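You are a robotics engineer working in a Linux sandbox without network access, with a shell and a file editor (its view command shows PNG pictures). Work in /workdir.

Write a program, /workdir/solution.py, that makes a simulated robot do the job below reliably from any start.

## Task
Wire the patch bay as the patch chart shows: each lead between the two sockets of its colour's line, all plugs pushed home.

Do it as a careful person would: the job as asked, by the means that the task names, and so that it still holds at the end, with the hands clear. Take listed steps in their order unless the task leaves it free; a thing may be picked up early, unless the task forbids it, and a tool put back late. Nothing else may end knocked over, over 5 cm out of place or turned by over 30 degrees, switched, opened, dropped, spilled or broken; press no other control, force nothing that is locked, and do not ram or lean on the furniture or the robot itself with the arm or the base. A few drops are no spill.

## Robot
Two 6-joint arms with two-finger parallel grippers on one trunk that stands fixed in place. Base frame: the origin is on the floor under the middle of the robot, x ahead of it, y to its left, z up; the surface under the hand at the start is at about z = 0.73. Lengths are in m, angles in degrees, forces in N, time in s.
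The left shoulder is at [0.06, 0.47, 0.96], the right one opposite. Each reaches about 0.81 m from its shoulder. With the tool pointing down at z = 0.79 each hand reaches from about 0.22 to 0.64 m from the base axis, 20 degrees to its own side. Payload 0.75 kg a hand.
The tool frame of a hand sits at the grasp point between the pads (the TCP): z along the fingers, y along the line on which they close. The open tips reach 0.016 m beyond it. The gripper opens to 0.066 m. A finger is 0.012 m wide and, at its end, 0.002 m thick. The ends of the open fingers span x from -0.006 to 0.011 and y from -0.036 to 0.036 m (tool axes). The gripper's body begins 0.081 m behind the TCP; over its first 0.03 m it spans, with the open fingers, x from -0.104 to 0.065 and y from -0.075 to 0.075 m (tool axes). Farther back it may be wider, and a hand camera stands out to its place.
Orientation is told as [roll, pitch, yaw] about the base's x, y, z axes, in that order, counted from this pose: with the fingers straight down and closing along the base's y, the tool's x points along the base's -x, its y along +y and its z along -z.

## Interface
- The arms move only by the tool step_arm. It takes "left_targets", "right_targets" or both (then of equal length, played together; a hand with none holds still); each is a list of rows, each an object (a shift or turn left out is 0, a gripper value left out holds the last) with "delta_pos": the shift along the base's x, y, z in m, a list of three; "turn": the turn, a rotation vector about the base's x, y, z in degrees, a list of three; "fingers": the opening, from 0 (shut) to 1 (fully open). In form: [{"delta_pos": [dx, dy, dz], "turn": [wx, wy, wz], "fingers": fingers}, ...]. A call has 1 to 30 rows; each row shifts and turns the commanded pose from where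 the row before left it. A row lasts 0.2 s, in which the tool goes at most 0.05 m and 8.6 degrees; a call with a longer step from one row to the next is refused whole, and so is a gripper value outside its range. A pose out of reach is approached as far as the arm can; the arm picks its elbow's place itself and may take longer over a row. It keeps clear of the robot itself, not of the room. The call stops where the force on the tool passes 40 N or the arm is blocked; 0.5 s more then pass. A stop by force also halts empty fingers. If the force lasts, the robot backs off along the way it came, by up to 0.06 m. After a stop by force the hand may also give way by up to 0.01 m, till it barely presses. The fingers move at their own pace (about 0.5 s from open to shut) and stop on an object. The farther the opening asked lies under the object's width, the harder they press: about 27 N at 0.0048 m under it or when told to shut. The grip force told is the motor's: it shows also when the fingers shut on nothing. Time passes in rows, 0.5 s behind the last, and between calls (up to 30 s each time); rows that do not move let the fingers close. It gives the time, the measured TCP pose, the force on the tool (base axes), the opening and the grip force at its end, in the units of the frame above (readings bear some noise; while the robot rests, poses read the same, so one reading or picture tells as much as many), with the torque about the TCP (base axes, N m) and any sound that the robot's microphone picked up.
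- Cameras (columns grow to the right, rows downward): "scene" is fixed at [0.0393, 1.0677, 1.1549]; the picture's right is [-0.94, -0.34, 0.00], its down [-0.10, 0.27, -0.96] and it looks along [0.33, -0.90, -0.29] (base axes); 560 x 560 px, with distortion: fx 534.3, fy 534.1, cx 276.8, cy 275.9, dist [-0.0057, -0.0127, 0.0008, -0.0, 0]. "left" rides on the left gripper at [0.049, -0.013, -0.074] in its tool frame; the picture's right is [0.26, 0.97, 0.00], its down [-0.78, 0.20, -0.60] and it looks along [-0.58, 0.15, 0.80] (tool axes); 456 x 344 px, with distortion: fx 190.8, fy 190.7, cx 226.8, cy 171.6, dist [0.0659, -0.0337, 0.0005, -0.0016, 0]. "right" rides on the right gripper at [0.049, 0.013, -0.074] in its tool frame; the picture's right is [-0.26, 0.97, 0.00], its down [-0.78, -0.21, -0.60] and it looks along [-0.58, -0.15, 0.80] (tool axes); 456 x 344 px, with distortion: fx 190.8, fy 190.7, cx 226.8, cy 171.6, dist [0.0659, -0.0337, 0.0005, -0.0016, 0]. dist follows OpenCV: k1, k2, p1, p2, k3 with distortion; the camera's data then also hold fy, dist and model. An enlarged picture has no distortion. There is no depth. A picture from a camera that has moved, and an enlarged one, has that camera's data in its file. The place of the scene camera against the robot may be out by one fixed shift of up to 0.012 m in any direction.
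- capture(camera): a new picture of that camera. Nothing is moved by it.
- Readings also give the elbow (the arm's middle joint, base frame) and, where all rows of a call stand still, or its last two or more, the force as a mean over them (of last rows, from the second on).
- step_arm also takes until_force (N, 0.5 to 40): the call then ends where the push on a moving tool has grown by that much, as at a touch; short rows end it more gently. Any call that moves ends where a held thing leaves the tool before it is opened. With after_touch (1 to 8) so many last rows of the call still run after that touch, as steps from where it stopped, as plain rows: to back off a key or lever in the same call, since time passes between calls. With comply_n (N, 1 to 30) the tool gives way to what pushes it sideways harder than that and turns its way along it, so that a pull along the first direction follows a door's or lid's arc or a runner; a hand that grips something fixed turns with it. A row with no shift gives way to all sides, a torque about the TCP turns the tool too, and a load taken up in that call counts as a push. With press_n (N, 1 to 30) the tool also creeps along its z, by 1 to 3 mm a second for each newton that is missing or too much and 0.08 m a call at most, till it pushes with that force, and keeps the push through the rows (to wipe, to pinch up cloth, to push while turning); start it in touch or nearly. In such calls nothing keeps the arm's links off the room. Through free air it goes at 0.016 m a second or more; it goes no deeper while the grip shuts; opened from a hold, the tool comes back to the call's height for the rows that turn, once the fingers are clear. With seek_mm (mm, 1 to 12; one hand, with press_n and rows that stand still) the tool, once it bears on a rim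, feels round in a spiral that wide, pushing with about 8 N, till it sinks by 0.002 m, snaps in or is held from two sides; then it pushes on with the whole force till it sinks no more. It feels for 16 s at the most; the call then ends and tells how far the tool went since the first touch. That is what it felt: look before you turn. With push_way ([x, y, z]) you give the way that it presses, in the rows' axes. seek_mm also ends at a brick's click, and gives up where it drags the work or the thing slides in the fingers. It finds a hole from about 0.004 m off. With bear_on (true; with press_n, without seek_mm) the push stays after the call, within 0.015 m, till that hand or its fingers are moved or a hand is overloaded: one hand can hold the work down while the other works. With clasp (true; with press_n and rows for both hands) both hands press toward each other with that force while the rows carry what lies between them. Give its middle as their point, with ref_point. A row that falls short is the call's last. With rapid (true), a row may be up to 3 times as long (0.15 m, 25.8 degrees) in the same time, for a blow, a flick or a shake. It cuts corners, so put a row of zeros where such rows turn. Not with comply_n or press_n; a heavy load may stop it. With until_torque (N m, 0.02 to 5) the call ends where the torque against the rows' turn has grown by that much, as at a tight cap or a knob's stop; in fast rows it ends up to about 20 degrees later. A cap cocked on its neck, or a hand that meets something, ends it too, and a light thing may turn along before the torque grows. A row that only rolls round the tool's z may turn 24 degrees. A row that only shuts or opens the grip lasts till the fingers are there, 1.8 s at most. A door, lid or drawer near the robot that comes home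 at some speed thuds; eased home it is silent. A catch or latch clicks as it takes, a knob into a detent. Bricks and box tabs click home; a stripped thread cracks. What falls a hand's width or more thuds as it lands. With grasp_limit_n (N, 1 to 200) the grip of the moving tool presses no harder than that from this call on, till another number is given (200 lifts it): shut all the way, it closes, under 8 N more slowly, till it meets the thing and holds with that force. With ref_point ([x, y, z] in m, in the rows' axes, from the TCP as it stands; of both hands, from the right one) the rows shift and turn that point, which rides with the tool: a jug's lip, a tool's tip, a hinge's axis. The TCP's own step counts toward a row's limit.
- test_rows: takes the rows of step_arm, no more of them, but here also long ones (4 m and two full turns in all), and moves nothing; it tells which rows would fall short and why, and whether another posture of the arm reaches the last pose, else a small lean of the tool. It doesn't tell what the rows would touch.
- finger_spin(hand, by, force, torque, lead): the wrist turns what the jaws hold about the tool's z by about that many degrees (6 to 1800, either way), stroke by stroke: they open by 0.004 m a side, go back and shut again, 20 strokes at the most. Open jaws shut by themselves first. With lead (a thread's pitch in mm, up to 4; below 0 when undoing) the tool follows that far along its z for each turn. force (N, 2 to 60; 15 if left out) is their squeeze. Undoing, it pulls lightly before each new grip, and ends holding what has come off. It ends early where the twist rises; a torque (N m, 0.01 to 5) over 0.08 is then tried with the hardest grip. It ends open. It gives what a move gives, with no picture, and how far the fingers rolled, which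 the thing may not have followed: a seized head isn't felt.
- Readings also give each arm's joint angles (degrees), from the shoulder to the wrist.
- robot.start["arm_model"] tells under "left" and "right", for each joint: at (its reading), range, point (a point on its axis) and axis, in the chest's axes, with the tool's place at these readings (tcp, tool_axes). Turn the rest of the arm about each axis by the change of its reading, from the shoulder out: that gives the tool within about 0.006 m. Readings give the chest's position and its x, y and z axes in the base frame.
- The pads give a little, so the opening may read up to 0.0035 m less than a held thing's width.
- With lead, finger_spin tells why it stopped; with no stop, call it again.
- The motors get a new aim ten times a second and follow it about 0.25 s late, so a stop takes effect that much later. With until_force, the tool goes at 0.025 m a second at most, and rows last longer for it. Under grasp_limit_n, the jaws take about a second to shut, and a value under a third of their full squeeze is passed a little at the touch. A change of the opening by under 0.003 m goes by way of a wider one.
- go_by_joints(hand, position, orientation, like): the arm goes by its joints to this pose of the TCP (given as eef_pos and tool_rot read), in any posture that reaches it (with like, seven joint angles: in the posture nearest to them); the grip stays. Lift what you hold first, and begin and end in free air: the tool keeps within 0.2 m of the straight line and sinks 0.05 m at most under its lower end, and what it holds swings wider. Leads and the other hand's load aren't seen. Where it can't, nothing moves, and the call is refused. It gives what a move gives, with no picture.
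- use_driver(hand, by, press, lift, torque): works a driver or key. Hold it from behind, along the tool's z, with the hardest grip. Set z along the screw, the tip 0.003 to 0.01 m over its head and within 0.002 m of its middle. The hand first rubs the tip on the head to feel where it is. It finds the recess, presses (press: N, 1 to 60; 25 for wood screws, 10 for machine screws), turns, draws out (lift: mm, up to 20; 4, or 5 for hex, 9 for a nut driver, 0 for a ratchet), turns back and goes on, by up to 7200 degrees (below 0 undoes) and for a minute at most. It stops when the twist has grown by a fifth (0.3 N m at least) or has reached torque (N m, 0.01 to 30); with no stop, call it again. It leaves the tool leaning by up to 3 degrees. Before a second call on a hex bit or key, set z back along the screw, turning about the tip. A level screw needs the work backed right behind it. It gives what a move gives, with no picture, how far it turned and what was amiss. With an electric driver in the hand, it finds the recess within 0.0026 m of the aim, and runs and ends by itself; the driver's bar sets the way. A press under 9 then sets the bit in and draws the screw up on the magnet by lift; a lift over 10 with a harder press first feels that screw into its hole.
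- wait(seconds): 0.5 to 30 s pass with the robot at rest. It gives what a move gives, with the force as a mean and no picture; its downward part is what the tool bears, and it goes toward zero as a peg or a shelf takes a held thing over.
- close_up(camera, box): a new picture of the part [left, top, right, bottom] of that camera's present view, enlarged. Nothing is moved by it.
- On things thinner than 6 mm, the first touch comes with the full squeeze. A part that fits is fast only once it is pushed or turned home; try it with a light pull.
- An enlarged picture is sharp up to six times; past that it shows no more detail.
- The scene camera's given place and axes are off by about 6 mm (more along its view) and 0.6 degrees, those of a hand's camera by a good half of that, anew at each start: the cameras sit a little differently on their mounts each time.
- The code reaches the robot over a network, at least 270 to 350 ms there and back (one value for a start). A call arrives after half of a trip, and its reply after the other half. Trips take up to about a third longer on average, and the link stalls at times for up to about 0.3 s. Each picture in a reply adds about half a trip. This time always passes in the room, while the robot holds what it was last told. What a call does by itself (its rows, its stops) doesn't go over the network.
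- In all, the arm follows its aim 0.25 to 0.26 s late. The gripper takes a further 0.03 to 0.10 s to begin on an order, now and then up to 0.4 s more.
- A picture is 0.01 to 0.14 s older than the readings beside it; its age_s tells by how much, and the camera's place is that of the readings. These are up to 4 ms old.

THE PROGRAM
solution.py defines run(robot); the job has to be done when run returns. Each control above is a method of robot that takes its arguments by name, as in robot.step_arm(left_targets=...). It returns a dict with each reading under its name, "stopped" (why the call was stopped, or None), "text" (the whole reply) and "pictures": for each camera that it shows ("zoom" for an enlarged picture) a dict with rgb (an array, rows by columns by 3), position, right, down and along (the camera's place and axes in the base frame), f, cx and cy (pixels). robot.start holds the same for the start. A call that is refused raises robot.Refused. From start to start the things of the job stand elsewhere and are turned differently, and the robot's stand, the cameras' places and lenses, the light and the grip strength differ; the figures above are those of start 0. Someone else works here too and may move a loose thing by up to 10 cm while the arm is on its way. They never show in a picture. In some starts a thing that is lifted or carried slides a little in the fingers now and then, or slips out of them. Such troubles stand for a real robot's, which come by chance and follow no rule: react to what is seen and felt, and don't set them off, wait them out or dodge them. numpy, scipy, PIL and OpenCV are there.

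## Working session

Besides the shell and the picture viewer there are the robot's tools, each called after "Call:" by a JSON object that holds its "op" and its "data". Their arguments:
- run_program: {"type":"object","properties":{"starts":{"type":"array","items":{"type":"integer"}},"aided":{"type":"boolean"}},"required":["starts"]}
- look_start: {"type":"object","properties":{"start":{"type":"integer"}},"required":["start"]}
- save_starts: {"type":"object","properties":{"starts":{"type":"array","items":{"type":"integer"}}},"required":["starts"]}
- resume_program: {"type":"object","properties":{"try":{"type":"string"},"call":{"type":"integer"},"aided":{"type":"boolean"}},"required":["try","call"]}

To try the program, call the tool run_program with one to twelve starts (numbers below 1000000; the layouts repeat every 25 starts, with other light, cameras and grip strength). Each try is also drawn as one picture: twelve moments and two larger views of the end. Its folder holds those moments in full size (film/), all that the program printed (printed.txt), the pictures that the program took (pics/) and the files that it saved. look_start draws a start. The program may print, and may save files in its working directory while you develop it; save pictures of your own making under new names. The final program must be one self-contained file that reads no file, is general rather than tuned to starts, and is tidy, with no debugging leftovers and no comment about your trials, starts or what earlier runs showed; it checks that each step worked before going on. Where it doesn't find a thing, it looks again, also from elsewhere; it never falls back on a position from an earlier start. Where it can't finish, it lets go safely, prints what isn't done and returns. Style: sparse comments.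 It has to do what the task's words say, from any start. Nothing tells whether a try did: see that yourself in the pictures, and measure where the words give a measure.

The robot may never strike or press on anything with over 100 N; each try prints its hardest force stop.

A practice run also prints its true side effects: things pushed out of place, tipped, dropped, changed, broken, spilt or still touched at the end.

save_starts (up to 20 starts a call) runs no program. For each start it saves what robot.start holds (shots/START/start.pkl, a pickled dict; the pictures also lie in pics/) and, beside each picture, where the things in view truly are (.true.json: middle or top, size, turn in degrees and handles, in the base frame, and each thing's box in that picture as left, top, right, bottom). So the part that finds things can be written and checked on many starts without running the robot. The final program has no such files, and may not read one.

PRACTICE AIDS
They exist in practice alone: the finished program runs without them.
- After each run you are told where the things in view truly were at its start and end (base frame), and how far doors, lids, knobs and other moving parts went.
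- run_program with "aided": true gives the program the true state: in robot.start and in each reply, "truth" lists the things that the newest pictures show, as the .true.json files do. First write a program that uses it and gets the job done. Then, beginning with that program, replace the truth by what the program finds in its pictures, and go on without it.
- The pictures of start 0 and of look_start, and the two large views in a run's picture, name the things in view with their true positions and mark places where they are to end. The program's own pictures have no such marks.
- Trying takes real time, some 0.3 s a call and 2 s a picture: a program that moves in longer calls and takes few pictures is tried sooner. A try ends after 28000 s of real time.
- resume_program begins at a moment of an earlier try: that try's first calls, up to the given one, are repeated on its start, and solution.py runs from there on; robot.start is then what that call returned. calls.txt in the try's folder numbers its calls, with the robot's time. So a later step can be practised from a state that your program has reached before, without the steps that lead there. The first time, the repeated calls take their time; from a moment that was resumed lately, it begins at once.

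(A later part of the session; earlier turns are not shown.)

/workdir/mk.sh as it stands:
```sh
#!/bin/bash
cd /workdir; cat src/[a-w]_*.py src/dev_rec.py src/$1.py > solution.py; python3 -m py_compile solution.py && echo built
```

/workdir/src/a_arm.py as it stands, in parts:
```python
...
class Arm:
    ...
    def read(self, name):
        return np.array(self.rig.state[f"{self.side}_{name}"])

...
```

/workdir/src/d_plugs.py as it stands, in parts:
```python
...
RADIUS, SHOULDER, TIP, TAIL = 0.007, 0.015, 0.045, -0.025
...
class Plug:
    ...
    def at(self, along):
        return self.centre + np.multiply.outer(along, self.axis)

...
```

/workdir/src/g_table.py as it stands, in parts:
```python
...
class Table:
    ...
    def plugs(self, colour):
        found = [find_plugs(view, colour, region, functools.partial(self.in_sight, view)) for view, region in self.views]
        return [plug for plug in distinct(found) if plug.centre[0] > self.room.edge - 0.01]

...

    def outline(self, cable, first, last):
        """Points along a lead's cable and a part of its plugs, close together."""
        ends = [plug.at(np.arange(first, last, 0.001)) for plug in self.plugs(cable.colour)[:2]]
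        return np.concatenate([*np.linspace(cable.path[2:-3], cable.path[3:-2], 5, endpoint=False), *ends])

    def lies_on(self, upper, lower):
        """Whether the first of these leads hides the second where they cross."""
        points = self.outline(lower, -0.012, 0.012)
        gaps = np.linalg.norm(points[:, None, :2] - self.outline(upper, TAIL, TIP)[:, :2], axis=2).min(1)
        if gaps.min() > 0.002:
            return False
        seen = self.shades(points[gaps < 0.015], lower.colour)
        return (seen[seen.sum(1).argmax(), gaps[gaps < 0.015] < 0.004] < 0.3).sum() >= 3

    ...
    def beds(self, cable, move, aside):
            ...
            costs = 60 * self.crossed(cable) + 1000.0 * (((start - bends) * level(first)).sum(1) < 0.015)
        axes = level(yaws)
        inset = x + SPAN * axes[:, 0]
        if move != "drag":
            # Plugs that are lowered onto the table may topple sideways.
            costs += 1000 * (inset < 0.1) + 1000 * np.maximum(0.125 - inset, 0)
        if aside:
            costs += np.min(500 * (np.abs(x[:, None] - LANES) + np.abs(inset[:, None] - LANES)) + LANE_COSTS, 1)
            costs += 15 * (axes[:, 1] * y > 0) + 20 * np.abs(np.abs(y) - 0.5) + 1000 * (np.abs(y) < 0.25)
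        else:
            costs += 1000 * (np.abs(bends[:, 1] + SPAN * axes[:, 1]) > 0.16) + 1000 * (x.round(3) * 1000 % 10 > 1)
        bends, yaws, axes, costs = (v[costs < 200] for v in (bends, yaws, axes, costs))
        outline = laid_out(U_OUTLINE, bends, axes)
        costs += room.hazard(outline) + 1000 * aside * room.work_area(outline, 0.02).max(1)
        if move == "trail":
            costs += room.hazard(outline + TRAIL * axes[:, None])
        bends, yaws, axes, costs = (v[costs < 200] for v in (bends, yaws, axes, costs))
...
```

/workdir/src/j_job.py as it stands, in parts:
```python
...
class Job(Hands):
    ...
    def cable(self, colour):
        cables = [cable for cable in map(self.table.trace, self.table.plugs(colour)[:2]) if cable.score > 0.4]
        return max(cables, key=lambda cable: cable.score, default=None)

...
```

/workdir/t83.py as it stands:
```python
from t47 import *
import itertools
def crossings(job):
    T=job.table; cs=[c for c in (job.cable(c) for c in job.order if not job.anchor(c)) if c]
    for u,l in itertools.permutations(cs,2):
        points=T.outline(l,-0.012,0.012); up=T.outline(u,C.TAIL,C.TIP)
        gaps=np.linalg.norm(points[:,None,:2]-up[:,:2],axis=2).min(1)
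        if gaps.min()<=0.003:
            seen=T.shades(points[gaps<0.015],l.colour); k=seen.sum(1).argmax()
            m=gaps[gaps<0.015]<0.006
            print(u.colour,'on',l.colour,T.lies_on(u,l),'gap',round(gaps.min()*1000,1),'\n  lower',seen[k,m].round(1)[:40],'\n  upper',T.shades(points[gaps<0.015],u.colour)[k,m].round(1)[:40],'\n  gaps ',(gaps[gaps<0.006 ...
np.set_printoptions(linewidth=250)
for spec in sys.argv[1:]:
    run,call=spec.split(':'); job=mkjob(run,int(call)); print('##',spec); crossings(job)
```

View /workdir/v/a.png

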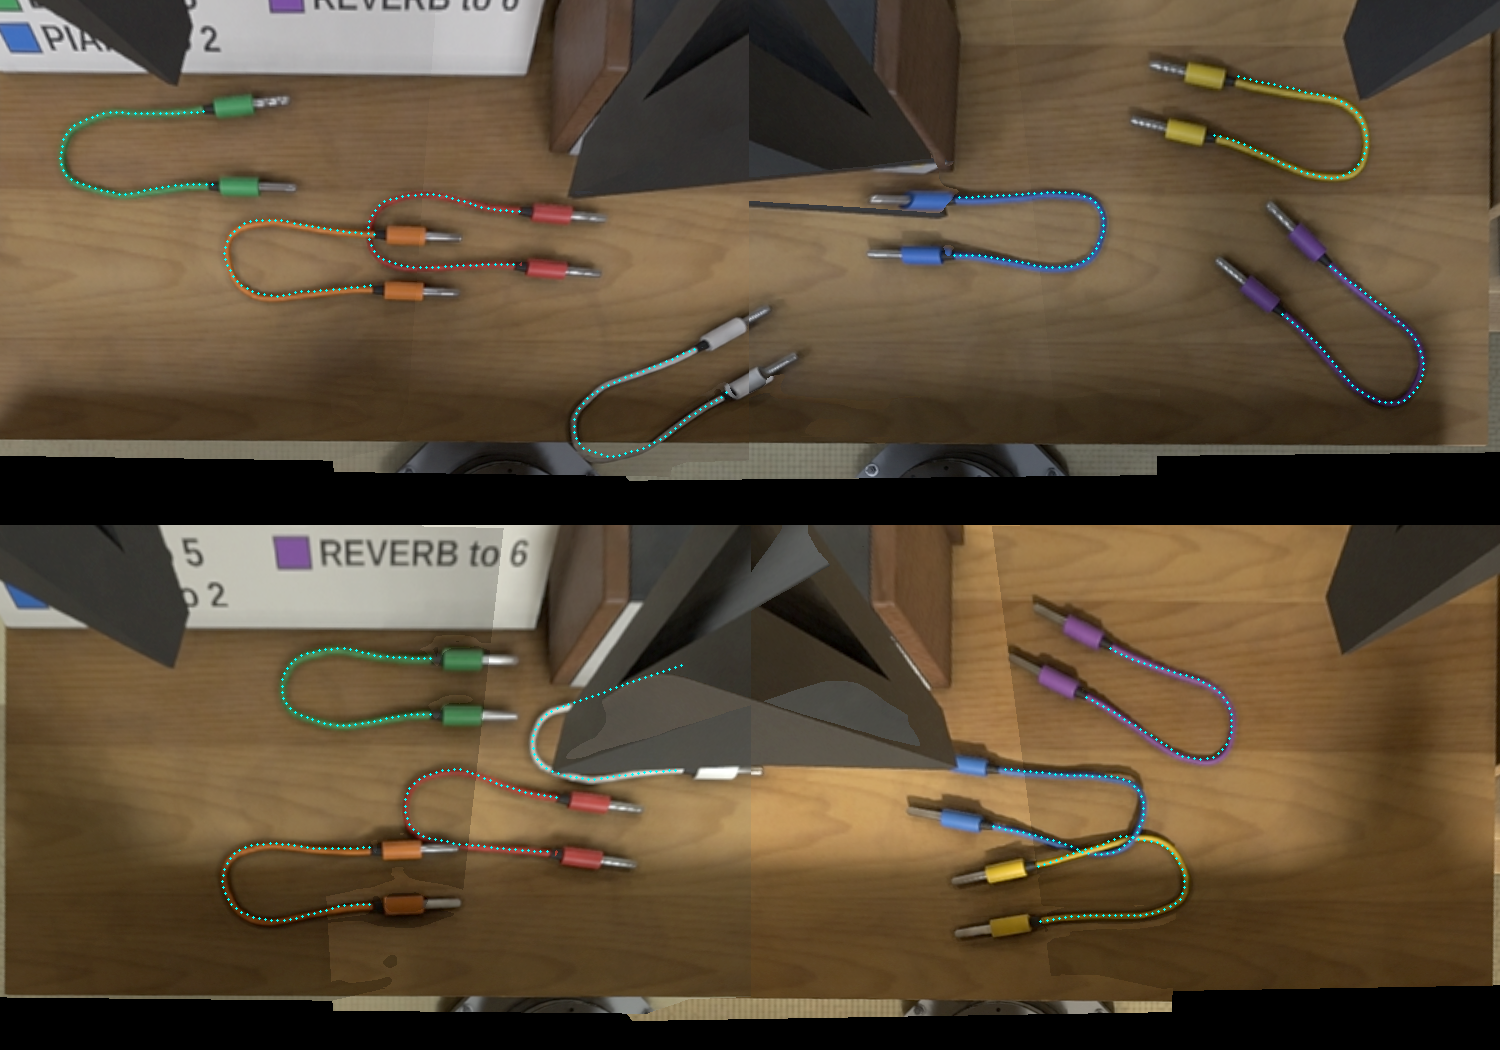

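```bash
cd /workdir && python3 - <<'E'
import re
p='src/g_table.py'; s=open(p).read()
s=s.replace('''    def outline(self, cable, first, last):
        """Points along a lead's cable and a part of its plugs, close together."""
        ends = [plug.at(np.arange(first, last, 0.001)) for plug in self.plugs(cable.colour)[:2]]
        return np.concatenate([*np.linspace(cable.path[2:-3], cable.path[3:-2], 5, endpoint=False), *ends])
''','''    def outline(self, colour, path, first, last):
        """Points along a lead's cable and a part of its plugs, close together."""
        ends = [plug.at(np.arange(first, last, 0.001)) for plug in self.plugs(colour)[:2]]
        return np.concatenate([*np.linspace(path[:-1], path[1:], 5, endpoint=False), *ends])
''')
s=s.replace('''        points = self.outline(lower, -0.012, 0.012)
        gaps = np.linalg.norm(points[:, None, :2] - self.outline(upper, TAIL, TIP)[:, :2], axis=2).min(1)
''','''        points = self.outline(lower.colour, lower.path[2:-2], -0.012, 0.012)
        gaps = np.linalg.norm(points[:, None, :2] - self.outline(upper.colour, upper.path, TAIL, TIP)[:, :2], axis=2).min(1)
''')
s=s.replace('''            costs += 15 * (axes[:, 1] * y > 0)''','''            costs += 1000 * np.maximum(np.abs(inset - x) - 0.05, 0)
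            costs += 15 * (axes[:, 1] * y > 0)''')
open(p,'w').write(s)
E
sed -i 's/T.outline(l,-0.012,0.012); up=T.outline(u,C.TAIL,C.TIP)/T.outline(l.colour,l.path[2:-2],-0.012,0.012); up=T.outline(u.colour,u.path,C.TAIL,C.TIP)/' t83.py
grep -n "outline(" sim.py; bash mk.sh x_full; python3 t83.py 017_start69:117; cat sim.py
```

```text
built
## 017_start69:117
orange on red True gap 0.3 
  lower [1.  0.  1.  0.2 0.  1.  0.  0.  0.  0.5 0.  0.9] 
  upper [0.  1.  0.  0.8 1.  0.  1.  1.  1.  0.5 1.  0.1] 
  gaps  [5.1 0.3 4.8 4.1 1.  5.7 3.1 1.9 2.1 2.8 1.1 3.8]
# offline tidy simulator: geometric leads, lower-row phase only
from lib import *
from mont import mont
import pickle,time,collections,os
C=core(); X,Y,Z,DEG=C.X,C.Y,C.Z,C.DEG
np.set_printoptions(precision=3)
INIT=pickle.load(open('sim_init.pkl','rb'))
BGR=dict(red=(40,40,220),orange=(20,140,255),yellow=(40,230,240),green=(60,170,40),blue=(220,110,30),purple=(190,60,150),white=(255,255,255))
K=1000
def resample(P,n=55):
    s=np.r_[0,np.cumsum(np.linalg.norm(np.diff(P,axis=0),axis=1))]
    return np.array([np.interp(np.linspace(0,s[-1],n),s,P[:,k]) for k in range(3)]).T
def U(bend,yaw,colour):
    half=np.array([(0,0),(0.001,0.010),(0.005,0.02),(0.014,0.029),(0.03,0.035),(0.06,0.034),(0.09,0.027),(0.12,0.022)])
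    sh=np.r_[half[::-1],half[1:]*[1,-1]]
    path=resample(C.laid_out(sh,bend[None],C.level(yaw)[None])[0]); path[:,2]=C.TABLE+C.CORD
    ax=C.level(yaw)
    return dict(path=path,plugs=[(np.r_[(e+0.025*ax)[:2],C.TABLE+C.RADIUS],ax) for e in path[[0,-1]]])
def joined(a,b):
    p0,p1=a.at(C.TAIL),b.at(C.TAIL)
    t=np.linspace(0,1,60)[:,None]
    def bez(h): return (1-t)**3*p0+3*(1-t)**2*t*(p0-h*a.axis)+3*(1-t)*t*t*(p1-h*b.axis)+t**3*p1
    hs=np.linspace(0.02,0.25,60); L=[np.linalg.norm(np.diff(bez(h),axis=0),axis=1).sum() for h in hs]
    return resample(bez(hs[np.argmin(np.abs(np.array(L)-0.27))]))
class World:
    def __init__(s,init,seed):
        s.rng=np.random.default_rng(seed); s.init=init; s.leads={}
        for c,l in init['leads'].items():
            P=l['path'].copy(); ps=[(np.r_[(P[e]+0.025*C.unit((P[e]-P[f])*[1,1,0]))[:2],0.737],C.unit((P[e]-P[f])*[1,1,0])) for e,f in((0,2),(-1,-4))]
            if len(l['plugs'])==2: ps=sorted(l['plugs'],key=lambda p:np.linalg.norm(p[0]-P[0]))
            s.leads[c]=dict(path=P,plugs=ps)
        for a,b in init['cov']: s.leads[a]=s.leads.pop(a)
        s.x0,s.y0=init['place'][0]+0.25,init['place'][1]+0.66
    def px(s,p): return np.stack([(s.y0-p[...,1])*K,(s.x0-p[...,0])*K],-1)
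    def draw(s,im,l,val,pin):
        pl=lambda P,v,w: cv2.polylines(im,[(s.px(P)*8).round().astype(np.int32)],False,v,w,cv2.LINE_8,3)
        pl(l['path'],val,4)
        for c,a in l['plugs']:
            pl(np.array([c+0.015*a,c+0.043*a]),pin,5); pl(np.array([c-0.009*a,c+0.009*a]),val,13)
    def label(s):
        im=np.zeros((600,1320),np.uint8); im[:int((s.x0-s.init['edge'])*K),60:1260]=1
        cv2.fillPoly(im,[s.px(C.apply(s.bay.pose,[[0,-.15,0],[0,.15,0],[.15,.15,0],[.15,-.15,0]])).astype(np.int32)],0)
        for c,l in s.leads.items(): s.draw(im,l,2+list(C.TINTS).index(c),2+list(C.TINTS).index('white'))
        return im
    def picture(s,txt):
        pal=np.array([(50,50,50),(110,140,165)]+[BGR[c] for c in C.TINTS],np.uint8)
        im=cv2.resize(pal[s.label()][100:540],None,fx=0.45,fy=0.45,interpolation=cv2.INTER_AREA); cv2.putText(im,txt,(5,14),0,0.45,(0,255,255),1); return im
    def touching(s,c):
        """(cable on cable, plug involved) overlaps of lead c with others"""
        def parts(l): return l['path'][:,:2],np.concatenate([ce+np.arange(-0.02,0.045,0.004)[:,None]*a for ce,a in l['plugs']])[:,:2]
        a,pa=parts(s.leads[c]); out=[]
        d=lambda u,v:np.linalg.norm(u[:,None]-v,axis=2).min()
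        for o,l in s.leads.items():
            if o!=c:
                b,pb=parts(l)
                k='P' if d(pa,pb)<0.011 else 'p' if min(d(pa,b),d(a,pb))<0.007 else 'c' if d(a,b)<0.004 else ''
                if k: out.append(k+':'+o)
        return out
class FakeView:
    def __init__(s,w):
        s.w=w; L=w.label(); names=['none','wood']+list(C.TINTS)
        s.shades={n:cv2.GaussianBlur((L==k).astype(np.float32),(0,0),0.6) for k,n in enumerate(names)}
    def project(s,p): return s.w.px(np.asarray(p))
    def inside(s,px,m=0): return np.ones(px.shape[:-1],bool)
class FakeTable(C.Table):
    def __init__(s,room,w):
        super().__init__(room,[(FakeView(w),C.lattice((-0.26,0.17),(-0.58,0.58),[0])+room.middle)]); s.w=w; s.P={}
    def plugs(s,c):
        if c not in s.P:
            s.P[c]=[]
            for k,(ce,a) in enumerate(s.w.leads[c]['plugs']):
                p=C.Plug(c,ce,a,0.85); p.k=k
                vis=s.shade(p.at(np.linspace(-0.012,0.012,9)),c).mean(); p.score=0.85*vis
                if ce[2]<0.745 and p.score>0.45: s.P[c].append(p)
        return sorted(s.P[c],key=lambda p:-p.score)
    def trace(s,p):
        if not hasattr(p,'k'): p.k=0
        P=s.w.leads[p.colour]['path'][::-1 if p.k else 1]
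        ang=np.unwrap(np.arctan2(*np.diff(P,axis=0)[:,1::-1].T))
        return C.Cable(p.colour,P,1 if ang[-1]<ang[0] else -1,0.9)
def simulate(name,seed=0,verbose=False,pics=None):
    init=INIT[name]; w=World(init,seed); job=C.Job(Fake(init['start'])); w.bay=job.bay
    for a,e in zip(job.arms,init['errors']): a.errors=e
    job.bay.place=init['place']; job.room.chart=init['chart']; job.room.middle=np.r_[init['place'][:2],C.TABLE]; job.room.edge=init['edge']
    job.room.table_mask=lambda v:1
    ev=[]; st=collections.Counter(); info=['']
    def log(*a):
        if a[0] in('=====','TROUBLE','covered'): info[0]+=' '.join(map(str,a))+' | '
        if a[0]=='TROUBLE': st['trouble']+=1
        if verbose>1: print('      ',*a)
    def done(txt,c):
        t=w.touching(c)
        for k in t: st[k[0]]+=1
        ev.append(txt+(str(t) if t else ''))
        if verbose: print('  ',ev[-1],'   ',info[0][:200],flush=True)
        info[0]=''
        if pics is not None: pics.append(w.picture(f'{name[4:]} {len(ev)} {txt} {t or ""}'))
    def note(tag,**k):
        if tag=='shift':
            s={'drag':0.007,'trail':0.009,'lift':0.015}[k['move']]
            w.leads.pop(k['colour']); w.leads[k['colour']]=U(k['bend']+np.r_[w.rng.normal(0,0.003,2),0],k['yaw']+w.rng.normal(0,s/0.145/DEG),k['colour'])
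            st[k['move']]+=1; done(f"{k['move']} {k['colour']}",k['colour'])
    C.log,C.note=log,note
    import traceback; C._tb=traceback
    job.plan(init['lines'])
    job.pinch_up=lambda c,p:p; job.travel=job.lay=lambda *a,**k:None; job.rig.call=lambda *a,**k:None; job.search=lambda near=None:[]
    def take(grip,plug_in=True):
        c=grip.plug.colour; job.room.filled[job.lines[c][0]]=c; a=job.anchor(c)
        side=job.table.trace(grip.plug).hand
        b=job.berth(c) if side==job.sides[c] else C.mate_of(a,side,50)
        b=C.Plug(c,b.centre+np.r_[w.rng.normal(0,0.012,2),0],C.level(C.heading(b.axis)+w.rng.normal(0,8)),1)
        w.leads.pop(c); w.leads[c]=dict(path=joined(a,b),plugs=[(a.centre,a.axis),(b.centre,b.axis)])
        job.moved(c); st['wrong']+=side!=job.sides[c]; st['indirect']+=not grip.direct
        done(f"PLUG {c} {round(grip.cost)}{'' if grip.direct else ' indirect'}{'' if side==job.sides[c] else ' WRONG'}",c)
    job.take=take; job.astray=lambda c:False
    if pics is not None: pics.append(w.picture(name))
    for _ in range(50):
        row,leads=job.pending()
        if row!=0 or len(job.laid)>=int(os.environ.get("UPTO",9)): break
        job.table=FakeTable(job.room,w)
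        try:
            if not job.tidy(*leads): job.start_lead(leads[0])
        except C.Trouble as e:
            job.setbacks[leads[0]]+=1; ev.append('!'+str(e)); st['trouble']+=1
            if verbose: print('  ',ev[-1])
    return st,ev
if __name__=='__main__':
    names=[n for n in INIT if len(sys.argv)<2 or n.split('start')[1] in sys.argv[1:]]
    tot=collections.Counter(); pics=[] if len(names)<=4 else None
    for n in names:
        t=time.time(); st,ev=simulate(n,verbose=len(names)<=4,pics=pics); tot+=st
        print(n,round(time.time()-t),dict(+st),'; '.join(ev) if pics is None else '',flush=True)
    print(dict(tot))
    if pics: mont(pics,'v/a.png',3,1.0)
```

```bash
cd /workdir && bash mk.sh x_full && mkdir -p old/src_018 && cp src/*.py old/src_018/ && cp solution.py old/sol_018.py
```

```text
built
```

Call:
{"op": "run_program", "data": {"starts": [26,27,29,30,31,32,37,38,39,40]}}

```text
start 26: the program ran to its end; ended at 1664 s after 801 calls; force stops 0; side effects: none; picture: runs/018_start26/film.png
truly, at the start (base frame, m): red patch lead middle [0.439, 0.331, 0.733]; red patch plug middle [0.447, 0.23, 0.737], turned 172.0 degrees; red patch plug middle [0.404, 0.236, 0.737], turned 172.0 degrees; yellow patch lead middle [0.332, -0.284, 0.733]; yellow patch plug middle [0.29, -0.193, 0.737], turned 12.0 degrees; yellow patch plug middle [0.332, -0.182, 0.737], turned 12.0 degrees; green patch lead middle [0.505, 0.339, 0.733]; green patch plug middle [0.527, 0.24, 0.737], turned 180.0 degrees; green patch plug middle [0.483, 0.24, 0.737], turned -180.0 degrees; blue patch lead middle [0.358, -0.299, 0.735]; blue patch plug middle [0.392, -0.204, 0.737], turned -30.0 degrees; blue patch plug middle [0.425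, -0.225, 0.737], turned -30.0 degrees; orange patch lead middle [0.412, 0.229, 0.735]; orange patch plug middle [0.451, 0.134, 0.737], turned -178.0 degrees; orange patch plug middle [0.407, 0.132, 0.737], turned -178.0 degrees; white patch lead middle [0.371, 0.09, 0.733]
truly, at the end (base frame, m): red patch lead middle [0.387, 0.081, 0.773]; red patch plug middle [0.481, 0.117, 0.806], turned -87.0 degrees; red patch plug middle [0.485, 0.051, 0.766], turned -87.0 degrees; yellow patch lead middle [0.389, 0.092, 0.772]; yellow patch plug middle [0.483, 0.084, 0.806], turned -87.0 degrees; yellow patch plug middle [0.48, 0.117, 0.766], turned -87.0 degrees; green patch lead middle [0.39, 0.016, 0.773]; green patch plug middle [0.485, 0.051, 0.806], turned -87.0 degrees; green patch plug middle [0.489, -0.015, 0.766], turned -87.0 degrees; blue patch lead middle [0.395, 0.043, 0.773]; blue patch plug middle [0.487, 0.018, 0.806], turned -87.0 degrees; blue patch plug middle [0.483, 0.084, 0.766], turned -86.0 degrees; orange patch lead middle [0.4, -0.075, 0.779]; orange patch plug middle [0.494, -0.113, 0.766], turned -88.0 degrees; orange patch plug middle [0.488, -0.015, 0.806], turned -86.0 degrees; white patch lead middle [0.393, -0.02, 0.771]

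start 27: the program ran to its end; ended at 1395 s after 748 calls; force stops 0; side effects: none; picture: runs/018_start27/film.png
truly, at the start (base frame, m): red patch lead middle [0.402, 0.135, 0.733]; red patch plug middle [0.435, 0.039, 0.737], turned -174.0 degrees; red patch plug middle [0.391, 0.034, 0.737], turned -174.0 degrees; yellow patch lead middle [0.305, -0.378, 0.733]; yellow patch plug middle [0.288, -0.278, 0.737], turned -3.0 degrees; yellow patch plug middle [0.332, -0.281, 0.737], turned -3.0 degrees; green patch lead middle [0.498, 0.228, 0.733]; green patch plug middle [0.509, 0.127, 0.737], turned 174.0 degrees; green patch plug middle [0.465, 0.132, 0.737], turned 174.0 degrees; blue patch lead middle [0.468, -0.301, 0.733]; blue patch plug middle [0.407, -0.22, 0.737], turned 24.0 degrees; blue patch plug middle [0.447, -0.202, 0.737], turned 24.0 degrees; orange patch lead middle [0.277, 0.196, 0.733]; orange patch plug middle [0.336, 0.114, 0.737], turned -157.0 degrees; orange patch plug middle [0.295, 0.097, 0.737], turned -157.0 degrees; white patch lead middle [0.325, 0.05, 0.733]
truly, at the end (base frame, m): red patch lead middle [0.394, -0.013, 0.775]; red patch plug middle [0.49, 0.022, 0.806], turned -88.0 degrees; red patch plug middle [0.492, -0.044, 0.766], turned -88.0 degrees; yellow patch lead middle [0.396, -0.002, 0.774]; yellow patch plug middle [0.491, -0.011, 0.806], turned -88.0 degrees; yellow patch plug middle [0.489, 0.021, 0.766], turned -88.0 degrees; green patch lead middle [0.397, -0.078, 0.775]; green patch plug middle [0.492, -0.044, 0.806], turned -88.0 degrees; green patch plug middle [0.494, -0.11, 0.766], turned -88.0 degrees; blue patch lead middle [0.401, -0.046, 0.774]; blue patch plug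 middle [0.493, -0.077, 0.806], turned -89.0 degrees; blue patch plug middle [0.49, -0.012, 0.766], turned -88.0 degrees; orange patch lead middle [0.41, -0.157, 0.776]; orange patch plug middle [0.497, -0.209, 0.766], turned -89.0 degrees; orange patch plug middle [0.494, -0.11, 0.806], turned -88.0 degrees; white patch lead middle [0.402, -0.103, 0.772]

start 29: the program ran to its end; ended at 1440 s after 754 calls; force stops 2, the hardest at 40 N; side effects: none; picture: runs/018_start29/film.png
truly, at the start (base frame, m): red patch lead middle [0.387, 0.393, 0.733]; red patch plug middle [0.438, 0.306, 0.737], turned -163.0 degrees; red patch plug middle [0.396, 0.292, 0.737], turned -163.0 degrees; yellow patch lead middle [0.306, -0.302, 0.733]; yellow patch plug middle [0.299, -0.202, 0.737], turned -9.0 degrees; yellow patch plug middle [0.343, -0.208, 0.737], turned -9.0 degrees; green patch lead middle [0.501, 0.377, 0.733]; green patch plug middle [0.522, 0.278, 0.737], turned -180.0 degrees; green patch plug middle [0.478, 0.278, 0.737], turned -180.0 degrees; blue patch lead middle [0.403, -0.229, 0.733]; blue patch plug middle [0.39, -0.129, 0.737], turned -5.0 degrees; blue patch plug middle [0.434, -0.132, 0.737], turned -5.0 degrees; orange patch lead middle [0.292, 0.373, 0.733]; orange patch plug middle [0.345, 0.287, 0.737], turned -161.0 degrees; orange patch plug middle [0.304, 0.273, 0.737], turned -161.0 degrees; white patch lead middle [0.363, 0.228, 0.733]
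truly, at the end (base frame, m): red patch lead middle [0.4, 0.156, 0.776]; red patch plug middle [0.498, 0.182, 0.806], turned -93.0 degrees; red patch plug middle [0.494, 0.116, 0.766], turned -93.0 degrees; yellow patch lead middle [0.404, 0.172, 0.776]; yellow patch plug middle [0.496, 0.149, 0.806], turned -94.0 degrees; yellow patch plug middle [0.498, 0.181, 0.766], turned -93.0 degrees; green patch lead middle [0.397, 0.092, 0.774]; green patch plug middle [0.494, 0.116, 0.806], turned -93.0 degrees; green patch plug middle [0.491, 0.05, 0.766], turned -93.0 degrees; blue patch lead middle [0.405, 0.12, 0.774]; blue patch plug middle [0.493, 0.083, 0.806], turned -94.0 degrees; blue patch plug middle [0.496, 0.149, 0.766], turned -93.0 degrees; orange patch lead middle [0.398, 0.01, 0.776]; orange patch plug middle [0.485, -0.049, 0.766], turned -94.0 degrees; orange patch plug middle [0.491, 0.05, 0.806], turned -93.0 degrees; white patch lead middle [0.394, 0.055, 0.774]

start 30: the program ran to its end; ended at 1489 s after 765 calls; force stops 1, the hardest at 40 N; side effects: none; picture: runs/018_start30/film.png
truly, at the start (base frame, m): red patch lead middle [0.381, 0.193, 0.733]; red patch plug middle [0.394, 0.093, 0.737], turned 175.0 degrees; red patch plug middle [0.35, 0.097, 0.737], turned 175.0 degrees; yellow patch lead middle [0.257, -0.422, 0.733]; yellow patch plug middle [0.257, -0.321, 0.737], turned -13.0 degrees; yellow patch plug middle [0.3, -0.33, 0.737], turned -12.0 degrees; green patch lead middle [0.455, 0.239, 0.733]; green patch plug middle [0.477, 0.14, 0.737], turned 180.0 degrees; green patch plug middle [0.433, 0.14, 0.737], turned -180.0 degrees; blue patch lead middle [0.394, -0.376, 0.733]; blue patch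 plug middle [0.35, -0.285, 0.737], turned 13.0 degrees; blue patch plug middle [0.393, -0.275, 0.737], turned 13.0 degrees; orange patch lead middle [0.294, 0.162, 0.733]; orange patch plug middle [0.292, 0.061, 0.737], turned 166.0 degrees; orange patch plug middle [0.249, 0.072, 0.737], turned 166.0 degrees; white patch lead middle [0.296, 0.006, 0.733]
truly, at the end (base frame, m): red patch lead middle [0.34, 0.001, 0.774]; red patch plug middle [0.438, 0.025, 0.806], turned -94.0 degrees; red patch plug middle [0.434, -0.041, 0.766], turned -94.0 degrees; yellow patch lead middle [0.344, 0.012, 0.772]; yellow patch plug middle [0.436, -0.008, 0.806], turned -94.0 degrees; yellow patch plug middle [0.439, 0.025, 0.766], turned -94.0 degrees; green patch lead middle [0.336, -0.065, 0.772]; green patch plug middle [0.434, -0.041, 0.806], turned -94.0 degrees; green patch plug middle [0.429, -0.107, 0.766], turned -94.0 degrees; blue patch lead middle [0.345, -0.036, 0.773]; blue patch plug middle [0.432, -0.074, 0.806], turned -94.0 degrees; blue patch plug middle [0.436, -0.008, 0.766], turned -94.0 degrees; orange patch lead middle [0.34, -0.146, 0.774]; orange patch plug middle [0.422, -0.205, 0.766], turned -95.0 degrees; orange patch plug middle [0.428, -0.107, 0.806], turned -94.0 degrees; white patch lead middle [0.334, -0.104, 0.769]

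start 31: the program ran to its end; ended at 1815 s after 936 calls; force stops 0; side effects: none; picture: runs/018_start31/film.png
truly, at the start (base frame, m): red patch lead middle [0.379, 0.235, 0.736]; red patch plug middle [0.406, 0.145, 0.737], turned -177.0 degrees; red patch plug middle [0.363, 0.142, 0.737], turned -176.0 degrees; yellow patch lead middle [0.346, -0.349, 0.733]; yellow patch plug middle [0.3, -0.259, 0.737], turned 15.0 degrees; yellow patch plug middle [0.343, -0.248, 0.737], turned 15.0 degrees; green patch lead middle [0.458, 0.313, 0.733]; green patch plug middle [0.486, 0.216, 0.737], turned -176.0 degrees; green patch plug middle [0.443, 0.214, 0.737], turned -176.0 degrees; blue patch lead middle [0.385, -0.246, 0.733]; blue patch plug middle [0.366, -0.146, 0.737], turned -4.0 degrees; blue patch plug middle [0.409, -0.149, 0.737], turned -4.0 degrees; orange patch lead middle [0.302, 0.36, 0.733]; orange patch plug middle [0.356, 0.274, 0.737], turned -160.0 degrees; orange patch plug middle [0.315, 0.26, 0.737], turned -160.0 degrees; white patch lead middle [0.358, 0.084, 0.733]
truly, at the end (base frame, m): red patch lead middle [0.391, 0.086, 0.795]; red patch plug middle [0.48, 0.118, 0.806], turned -89.0 degrees; red patch plug middle [0.482, 0.052, 0.766], turned -89.0 degrees; yellow patch lead middle [0.387, 0.106, 0.793]; yellow patch plug middle [0.48, 0.085, 0.806], turned -91.0 degrees; yellow patch plug middle [0.48, 0.118, 0.766], turned -89.0 degrees; green patch lead middle [0.389, 0.014, 0.765]; green patch plug middle [0.481, 0.052, 0.806], turned -89.0 degrees; green patch plug middle [0.483, -0.014, 0.766], turned -89.0 degrees; blue patch lead middle [0.427, 0.037, 0.787]; blue patch plug middle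 [0.482, 0.019, 0.806], turned 91.0 degrees; blue patch plug middle [0.481, 0.085, 0.766], turned -89.0 degrees; orange patch lead middle [0.393, -0.066, 0.772]; orange patch plug middle [0.484, -0.113, 0.766], turned -89.0 degrees; orange patch plug middle [0.483, -0.014, 0.806], turned -89.0 degrees; white patch lead middle [0.391, -0.034, 0.77]

start 32: the program ran to its end; ended at 1449 s after 752 calls; force stops 0; side effects: none; picture: runs/018_start32/film.png
truly, at the start (base frame, m): red patch lead middle [0.435, 0.091, 0.733]; red patch plug middle [0.471, -0.004, 0.737], turned -175.0 degrees; red patch plug middle [0.427, -0.008, 0.737], turned -175.0 degrees; yellow patch lead middle [0.336, -0.425, 0.733]; yellow patch plug middle [0.315, -0.326, 0.737], turned -1.0 degrees; yellow patch plug middle [0.359, -0.327, 0.737], turned -1.0 degrees; green patch lead middle [0.496, 0.184, 0.733]; green patch plug middle [0.516, 0.085, 0.737], turned 179.0 degrees; green patch plug middle [0.472, 0.086, 0.737], turned 179.0 degrees; blue patch lead middle [0.435, -0.41, 0.733]; blue patch plug middle [0.4, -0.315, 0.737], turned 8.0 degrees; blue patch plug middle [0.443, -0.309, 0.737], turned 8.0 degrees; orange patch lead middle [0.361, 0.148, 0.733]; orange patch plug middle [0.367, 0.047, 0.737], turned 171.0 degrees; orange patch plug middle [0.324, 0.054, 0.737], turned 171.0 degrees; white patch lead middle [0.333, -0.036, 0.733]
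truly, at the end (base frame, m): red patch lead middle [0.404, -0.055, 0.773]; red patch plug middle [0.5, -0.02, 0.806], turned -90.0 degrees; red patch plug middle [0.5, -0.086, 0.766], turned -90.0 degrees; yellow patch lead middle [0.407, -0.04, 0.773]; yellow patch plug middle [0.5, -0.053, 0.806], turned -90.0 degrees; yellow patch plug middle [0.5, -0.02, 0.766], turned -89.0 degrees; green patch lead middle [0.404, -0.116, 0.772]; green patch plug middle [0.5, -0.086, 0.806], turned -90.0 degrees; green patch plug middle [0.501, -0.152, 0.766], turned -90.0 degrees; blue patch lead middle [0.41, -0.087, 0.775]; blue patch plug middle [0.5, -0.119, 0.806], turned -90.0 degrees; blue patch plug middle [0.5, -0.053, 0.766], turned -89.0 degrees; orange patch lead middle [0.415, -0.197, 0.773]; orange patch plug middle [0.5, -0.251, 0.766], turned -90.0 degrees; orange patch plug middle [0.5, -0.152, 0.806], turned -90.0 degrees; white patch lead middle [0.405, -0.155, 0.769]

start 37: the program ran to its end; ended at 2661 s after 1220 calls; force stops 0; side effects: bay orange b on the floor; picture: runs/018_start37/film.png
truly, at the start (base frame, m): red patch lead middle [0.4, 0.376, 0.733]; red patch plug middle [0.434, 0.281, 0.737], turned -174.0 degrees; red patch plug middle [0.39, 0.276, 0.737], turned -173.0 degrees; yellow patch lead middle [0.315, -0.285, 0.733]; yellow patch plug middle [0.286, -0.188, 0.737], turned 4.0 degrees; yellow patch plug middle [0.33, -0.185, 0.737], turned 4.0 degrees; green patch lead middle [0.411, 0.23, 0.733]; green patch plug middle [0.416, 0.162, 0.737], turned -155.0 degrees; green patch plug middle [0.377, 0.144, 0.737], turned -155.0 degrees; blue patch lead middle [0.403, -0.341, 0.735]; blue patch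 plug middle [0.392, -0.239, 0.737], turned -4.0 degrees; blue patch plug middle [0.433, -0.247, 0.737], turned -6.0 degrees; orange patch lead middle [0.304, 0.31, 0.733]; orange patch plug middle [0.324, 0.21, 0.737], turned 179.0 degrees; orange patch plug middle [0.28, 0.211, 0.737], turned 179.0 degrees; white patch lead middle [0.441, -0.043, 0.733]
truly, at the end (base frame, m): red patch lead middle [0.345, 0.102, 0.742]; red patch plug middle [0.34, 0.235, 0.737], turned -14.0 degrees; red patch plug middle [0.476, 0.062, 0.766], turned -93.0 degrees; yellow patch lead middle [0.377, 0.142, 0.741]; yellow patch plug middle [0.467, 0.178, 0.737], turned -87.0 degrees; yellow patch plug middle [0.479, 0.128, 0.766], turned -93.0 degrees; green patch lead middle [0.372, 0.07, 0.751]; green patch plug middle [0.396, 0.17, 0.743], turned 8.0 degrees; green patch plug middle [0.472, -0.004, 0.766], turned -93.0 degrees; blue patch lead middle [0.355, 0.121, 0.741]; blue patch plug middle [0.389, 0.232, 0.737], turned -38.0 degrees; blue patch plug middle [0.477, 0.095, 0.766], turned -93.0 degrees; orange patch plug middle [0.179, -0.029, 0.053], turned 136.0 degrees; white patch lead middle [0.348, 0.012, 0.742]; white patch plug middle [0.474, 0.029, 0.766], turned -93.0 degrees; white patch plug middle [0.362, -0.107, 0.737], turned -156.0 degrees
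Not done: red to socket 1 of the upper row; orange to socket 8 of the lower row; orange to socket 5 of the upper row; yellow to socket 2 of the upper row; green to socket 3 of the upper row; blue to socket 4 of the upper row; purple to socket 6 of the lower row; purple to socket 8 of the upper row; white to socket 6 of the upper row

start 38: the program ran to its end; ended at 1383 s after 743 calls; force stops 1, the hardest at 40 N; side effects: none; picture: runs/018_start38/film.png
truly, at the start (base frame, m): red patch lead middle [0.416, 0.243, 0.733]; red patch plug middle [0.445, 0.146, 0.737], turned -176.0 degrees; red patch plug middle [0.402, 0.143, 0.737], turned -176.0 degrees; yellow patch lead middle [0.3, -0.33, 0.733]; yellow patch plug middle [0.288, -0.23, 0.737], turned -6.0 degrees; yellow patch plug middle [0.331, -0.234, 0.737], turned -6.0 degrees; green patch lead middle [0.489, 0.353, 0.733]; green patch plug middle [0.521, 0.258, 0.737], turned -174.0 degrees; green patch plug middle [0.477, 0.253, 0.737], turned -174.0 degrees; blue patch lead middle [0.448, -0.281, 0.733]; blue patch plug middle [0.389, -0.199, 0.737], turned 23.0 degrees; blue patch plug middle [0.429, -0.181, 0.737], turned 23.0 degrees; orange patch lead middle [0.404, 0.365, 0.733]; orange patch plug middle [0.413, 0.264, 0.737], turned 172.0 degrees; orange patch plug middle [0.371, 0.27, 0.737], turned 173.0 degrees; white patch lead middle [0.378, 0.106, 0.733]
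truly, at the end (base frame, m): red patch lead middle [0.385, 0.085, 0.774]; red patch plug middle [0.48, 0.121, 0.806], turned -87.0 degrees; red patch plug middle [0.483, 0.055, 0.766], turned -87.0 degrees; yellow patch lead middle [0.387, 0.098, 0.774]; yellow patch plug middle [0.481, 0.088, 0.806], turned -87.0 degrees; yellow patch plug middle [0.479, 0.121, 0.766], turned -87.0 degrees; green patch lead middle [0.389, 0.019, 0.773]; green patch plug middle [0.483, 0.055, 0.806], turned -87.0 degrees; green patch plug middle [0.486, -0.011, 0.766], turned -87.0 degrees; blue patch lead middle [0.393, 0.05, 0.773]; blue patch plug middle [0.485, 0.022, 0.806], turned -87.0 degrees; blue patch plug middle [0.481, 0.088, 0.766], turned -87.0 degrees; orange patch lead middle [0.4, -0.064, 0.77]; orange patch plug middle [0.491, -0.11, 0.766], turned -88.0 degrees; orange patch plug middle [0.486, -0.011, 0.806], turned -87.0 degrees; white patch lead middle [0.396, -0.035, 0.77]

start 39: the program ran to its end; ended at 1363 s after 726 calls; force stops 0; side effects: none; picture: runs/018_start39/film.png
truly, at the start (base frame, m): red patch lead middle [0.371, 0.373, 0.733]; red patch plug middle [0.387, 0.273, 0.737], turned 176.0 degrees; red patch plug middle [0.343, 0.276, 0.737], turned 176.0 degrees; yellow patch lead middle [0.265, -0.274, 0.733]; yellow patch plug middle [0.264, -0.173, 0.737], turned -12.0 degrees; yellow patch plug middle [0.307, -0.182, 0.737], turned -12.0 degrees; green patch lead middle [0.451, 0.382, 0.733]; green patch plug middle [0.47, 0.283, 0.737], turned 179.0 degrees; green patch plug middle [0.427, 0.284, 0.737], turned 179.0 degrees; blue patch lead middle [0.365, -0.243, 0.733]; blue patch plug middle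 [0.351, -0.143, 0.737], turned -5.0 degrees; blue patch plug middle [0.395, -0.146, 0.737], turned -5.0 degrees; orange patch lead middle [0.283, 0.38, 0.733]; orange patch plug middle [0.294, 0.279, 0.737], turned 174.0 degrees; orange patch plug middle [0.25, 0.284, 0.737], turned 174.0 degrees; white patch lead middle [0.371, 0.197, 0.733]
truly, at the end (base frame, m): red patch lead middle [0.348, 0.159, 0.775]; red patch plug middle [0.447, 0.18, 0.806], turned -96.0 degrees; red patch plug middle [0.439, 0.115, 0.766], turned -96.0 degrees; yellow patch lead middle [0.352, 0.167, 0.775]; yellow patch plug middle [0.443, 0.148, 0.806], turned -96.0 degrees; yellow patch plug middle [0.447, 0.18, 0.766], turned -96.0 degrees; green patch lead middle [0.341, 0.094, 0.773]; green patch plug middle [0.44, 0.115, 0.806], turned -96.0 degrees; green patch plug middle [0.433, 0.049, 0.766], turned -96.0 degrees; blue patch lead middle [0.35, 0.122, 0.775]; blue patch plug middle [0.436, 0.082, 0.806], turned -96.0 degrees; blue patch plug middle [0.443, 0.147, 0.766], turned -96.0 degrees; orange patch lead middle [0.344, 0.014, 0.774]; orange patch plug middle [0.423, -0.049, 0.766], turned -96.0 degrees; orange patch plug middle [0.433, 0.049, 0.806], turned -96.0 degrees; white patch lead middle [0.338, 0.057, 0.77]

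start 40: the program ran to its end; ended at 1845 s after 886 calls; force stops 0; side effects: none; picture: runs/018_start40/film.png
truly, at the start (base frame, m): red patch lead middle [0.318, 0.236, 0.733]; red patch plug middle [0.377, 0.154, 0.737], turned -158.0 degrees; red patch plug middle [0.336, 0.137, 0.737], turned -157.0 degrees; yellow patch lead middle [0.355, -0.185, 0.733]; yellow patch plug middle [0.356, -0.108, 0.737], turned 14.0 degrees; yellow patch plug middle [0.399, -0.097, 0.737], turned 14.0 degrees; green patch lead middle [0.393, 0.349, 0.733]; green patch plug middle [0.411, 0.249, 0.737], turned 178.0 degrees; green patch plug middle [0.367, 0.251, 0.737], turned 178.0 degrees; blue patch lead middle [0.376, -0.333, 0.735]; blue patch plug middle [0.34, -0.237, 0.737], turned 10.0 degrees; blue patch plug middle [0.376, -0.234, 0.737], turned 11.0 degrees; orange patch lead middle [0.254, 0.267, 0.735]; orange patch plug middle [0.279, 0.17, 0.738], turned -176.0 degrees; orange patch plug middle [0.242, 0.167, 0.737], turned -175.0 degrees; white patch lead middle [0.292, 0.101, 0.733]
truly, at the end (base frame, m): red patch lead middle [0.349, 0.093, 0.772]; red patch plug middle [0.445, 0.124, 0.806], turned -89.0 degrees; red patch plug middle [0.446, 0.058, 0.766], turned -89.0 degrees; yellow patch lead middle [0.375, 0.14, 0.807]; yellow patch plug middle [0.446, 0.091, 0.806], turned -89.0 degrees; yellow patch plug middle [0.445, 0.124, 0.766], turned -89.0 degrees; green patch lead middle [0.351, 0.026, 0.771]; green patch plug middle [0.446, 0.058, 0.806], turned -89.0 degrees; green patch plug middle [0.448, -0.008, 0.766], turned -89.0 degrees; blue patch lead middle [0.357, 0.059, 0.772]; blue patch plug middle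 [0.447, 0.025, 0.806], turned -89.0 degrees; blue patch plug middle [0.446, 0.091, 0.766], turned -88.0 degrees; orange patch lead middle [0.363, -0.056, 0.773]; orange patch plug middle [0.45, -0.107, 0.766], turned -89.0 degrees; orange patch plug middle [0.448, -0.008, 0.806], turned -88.0 degrees; white patch lead middle [0.356, -0.025, 0.771]
```

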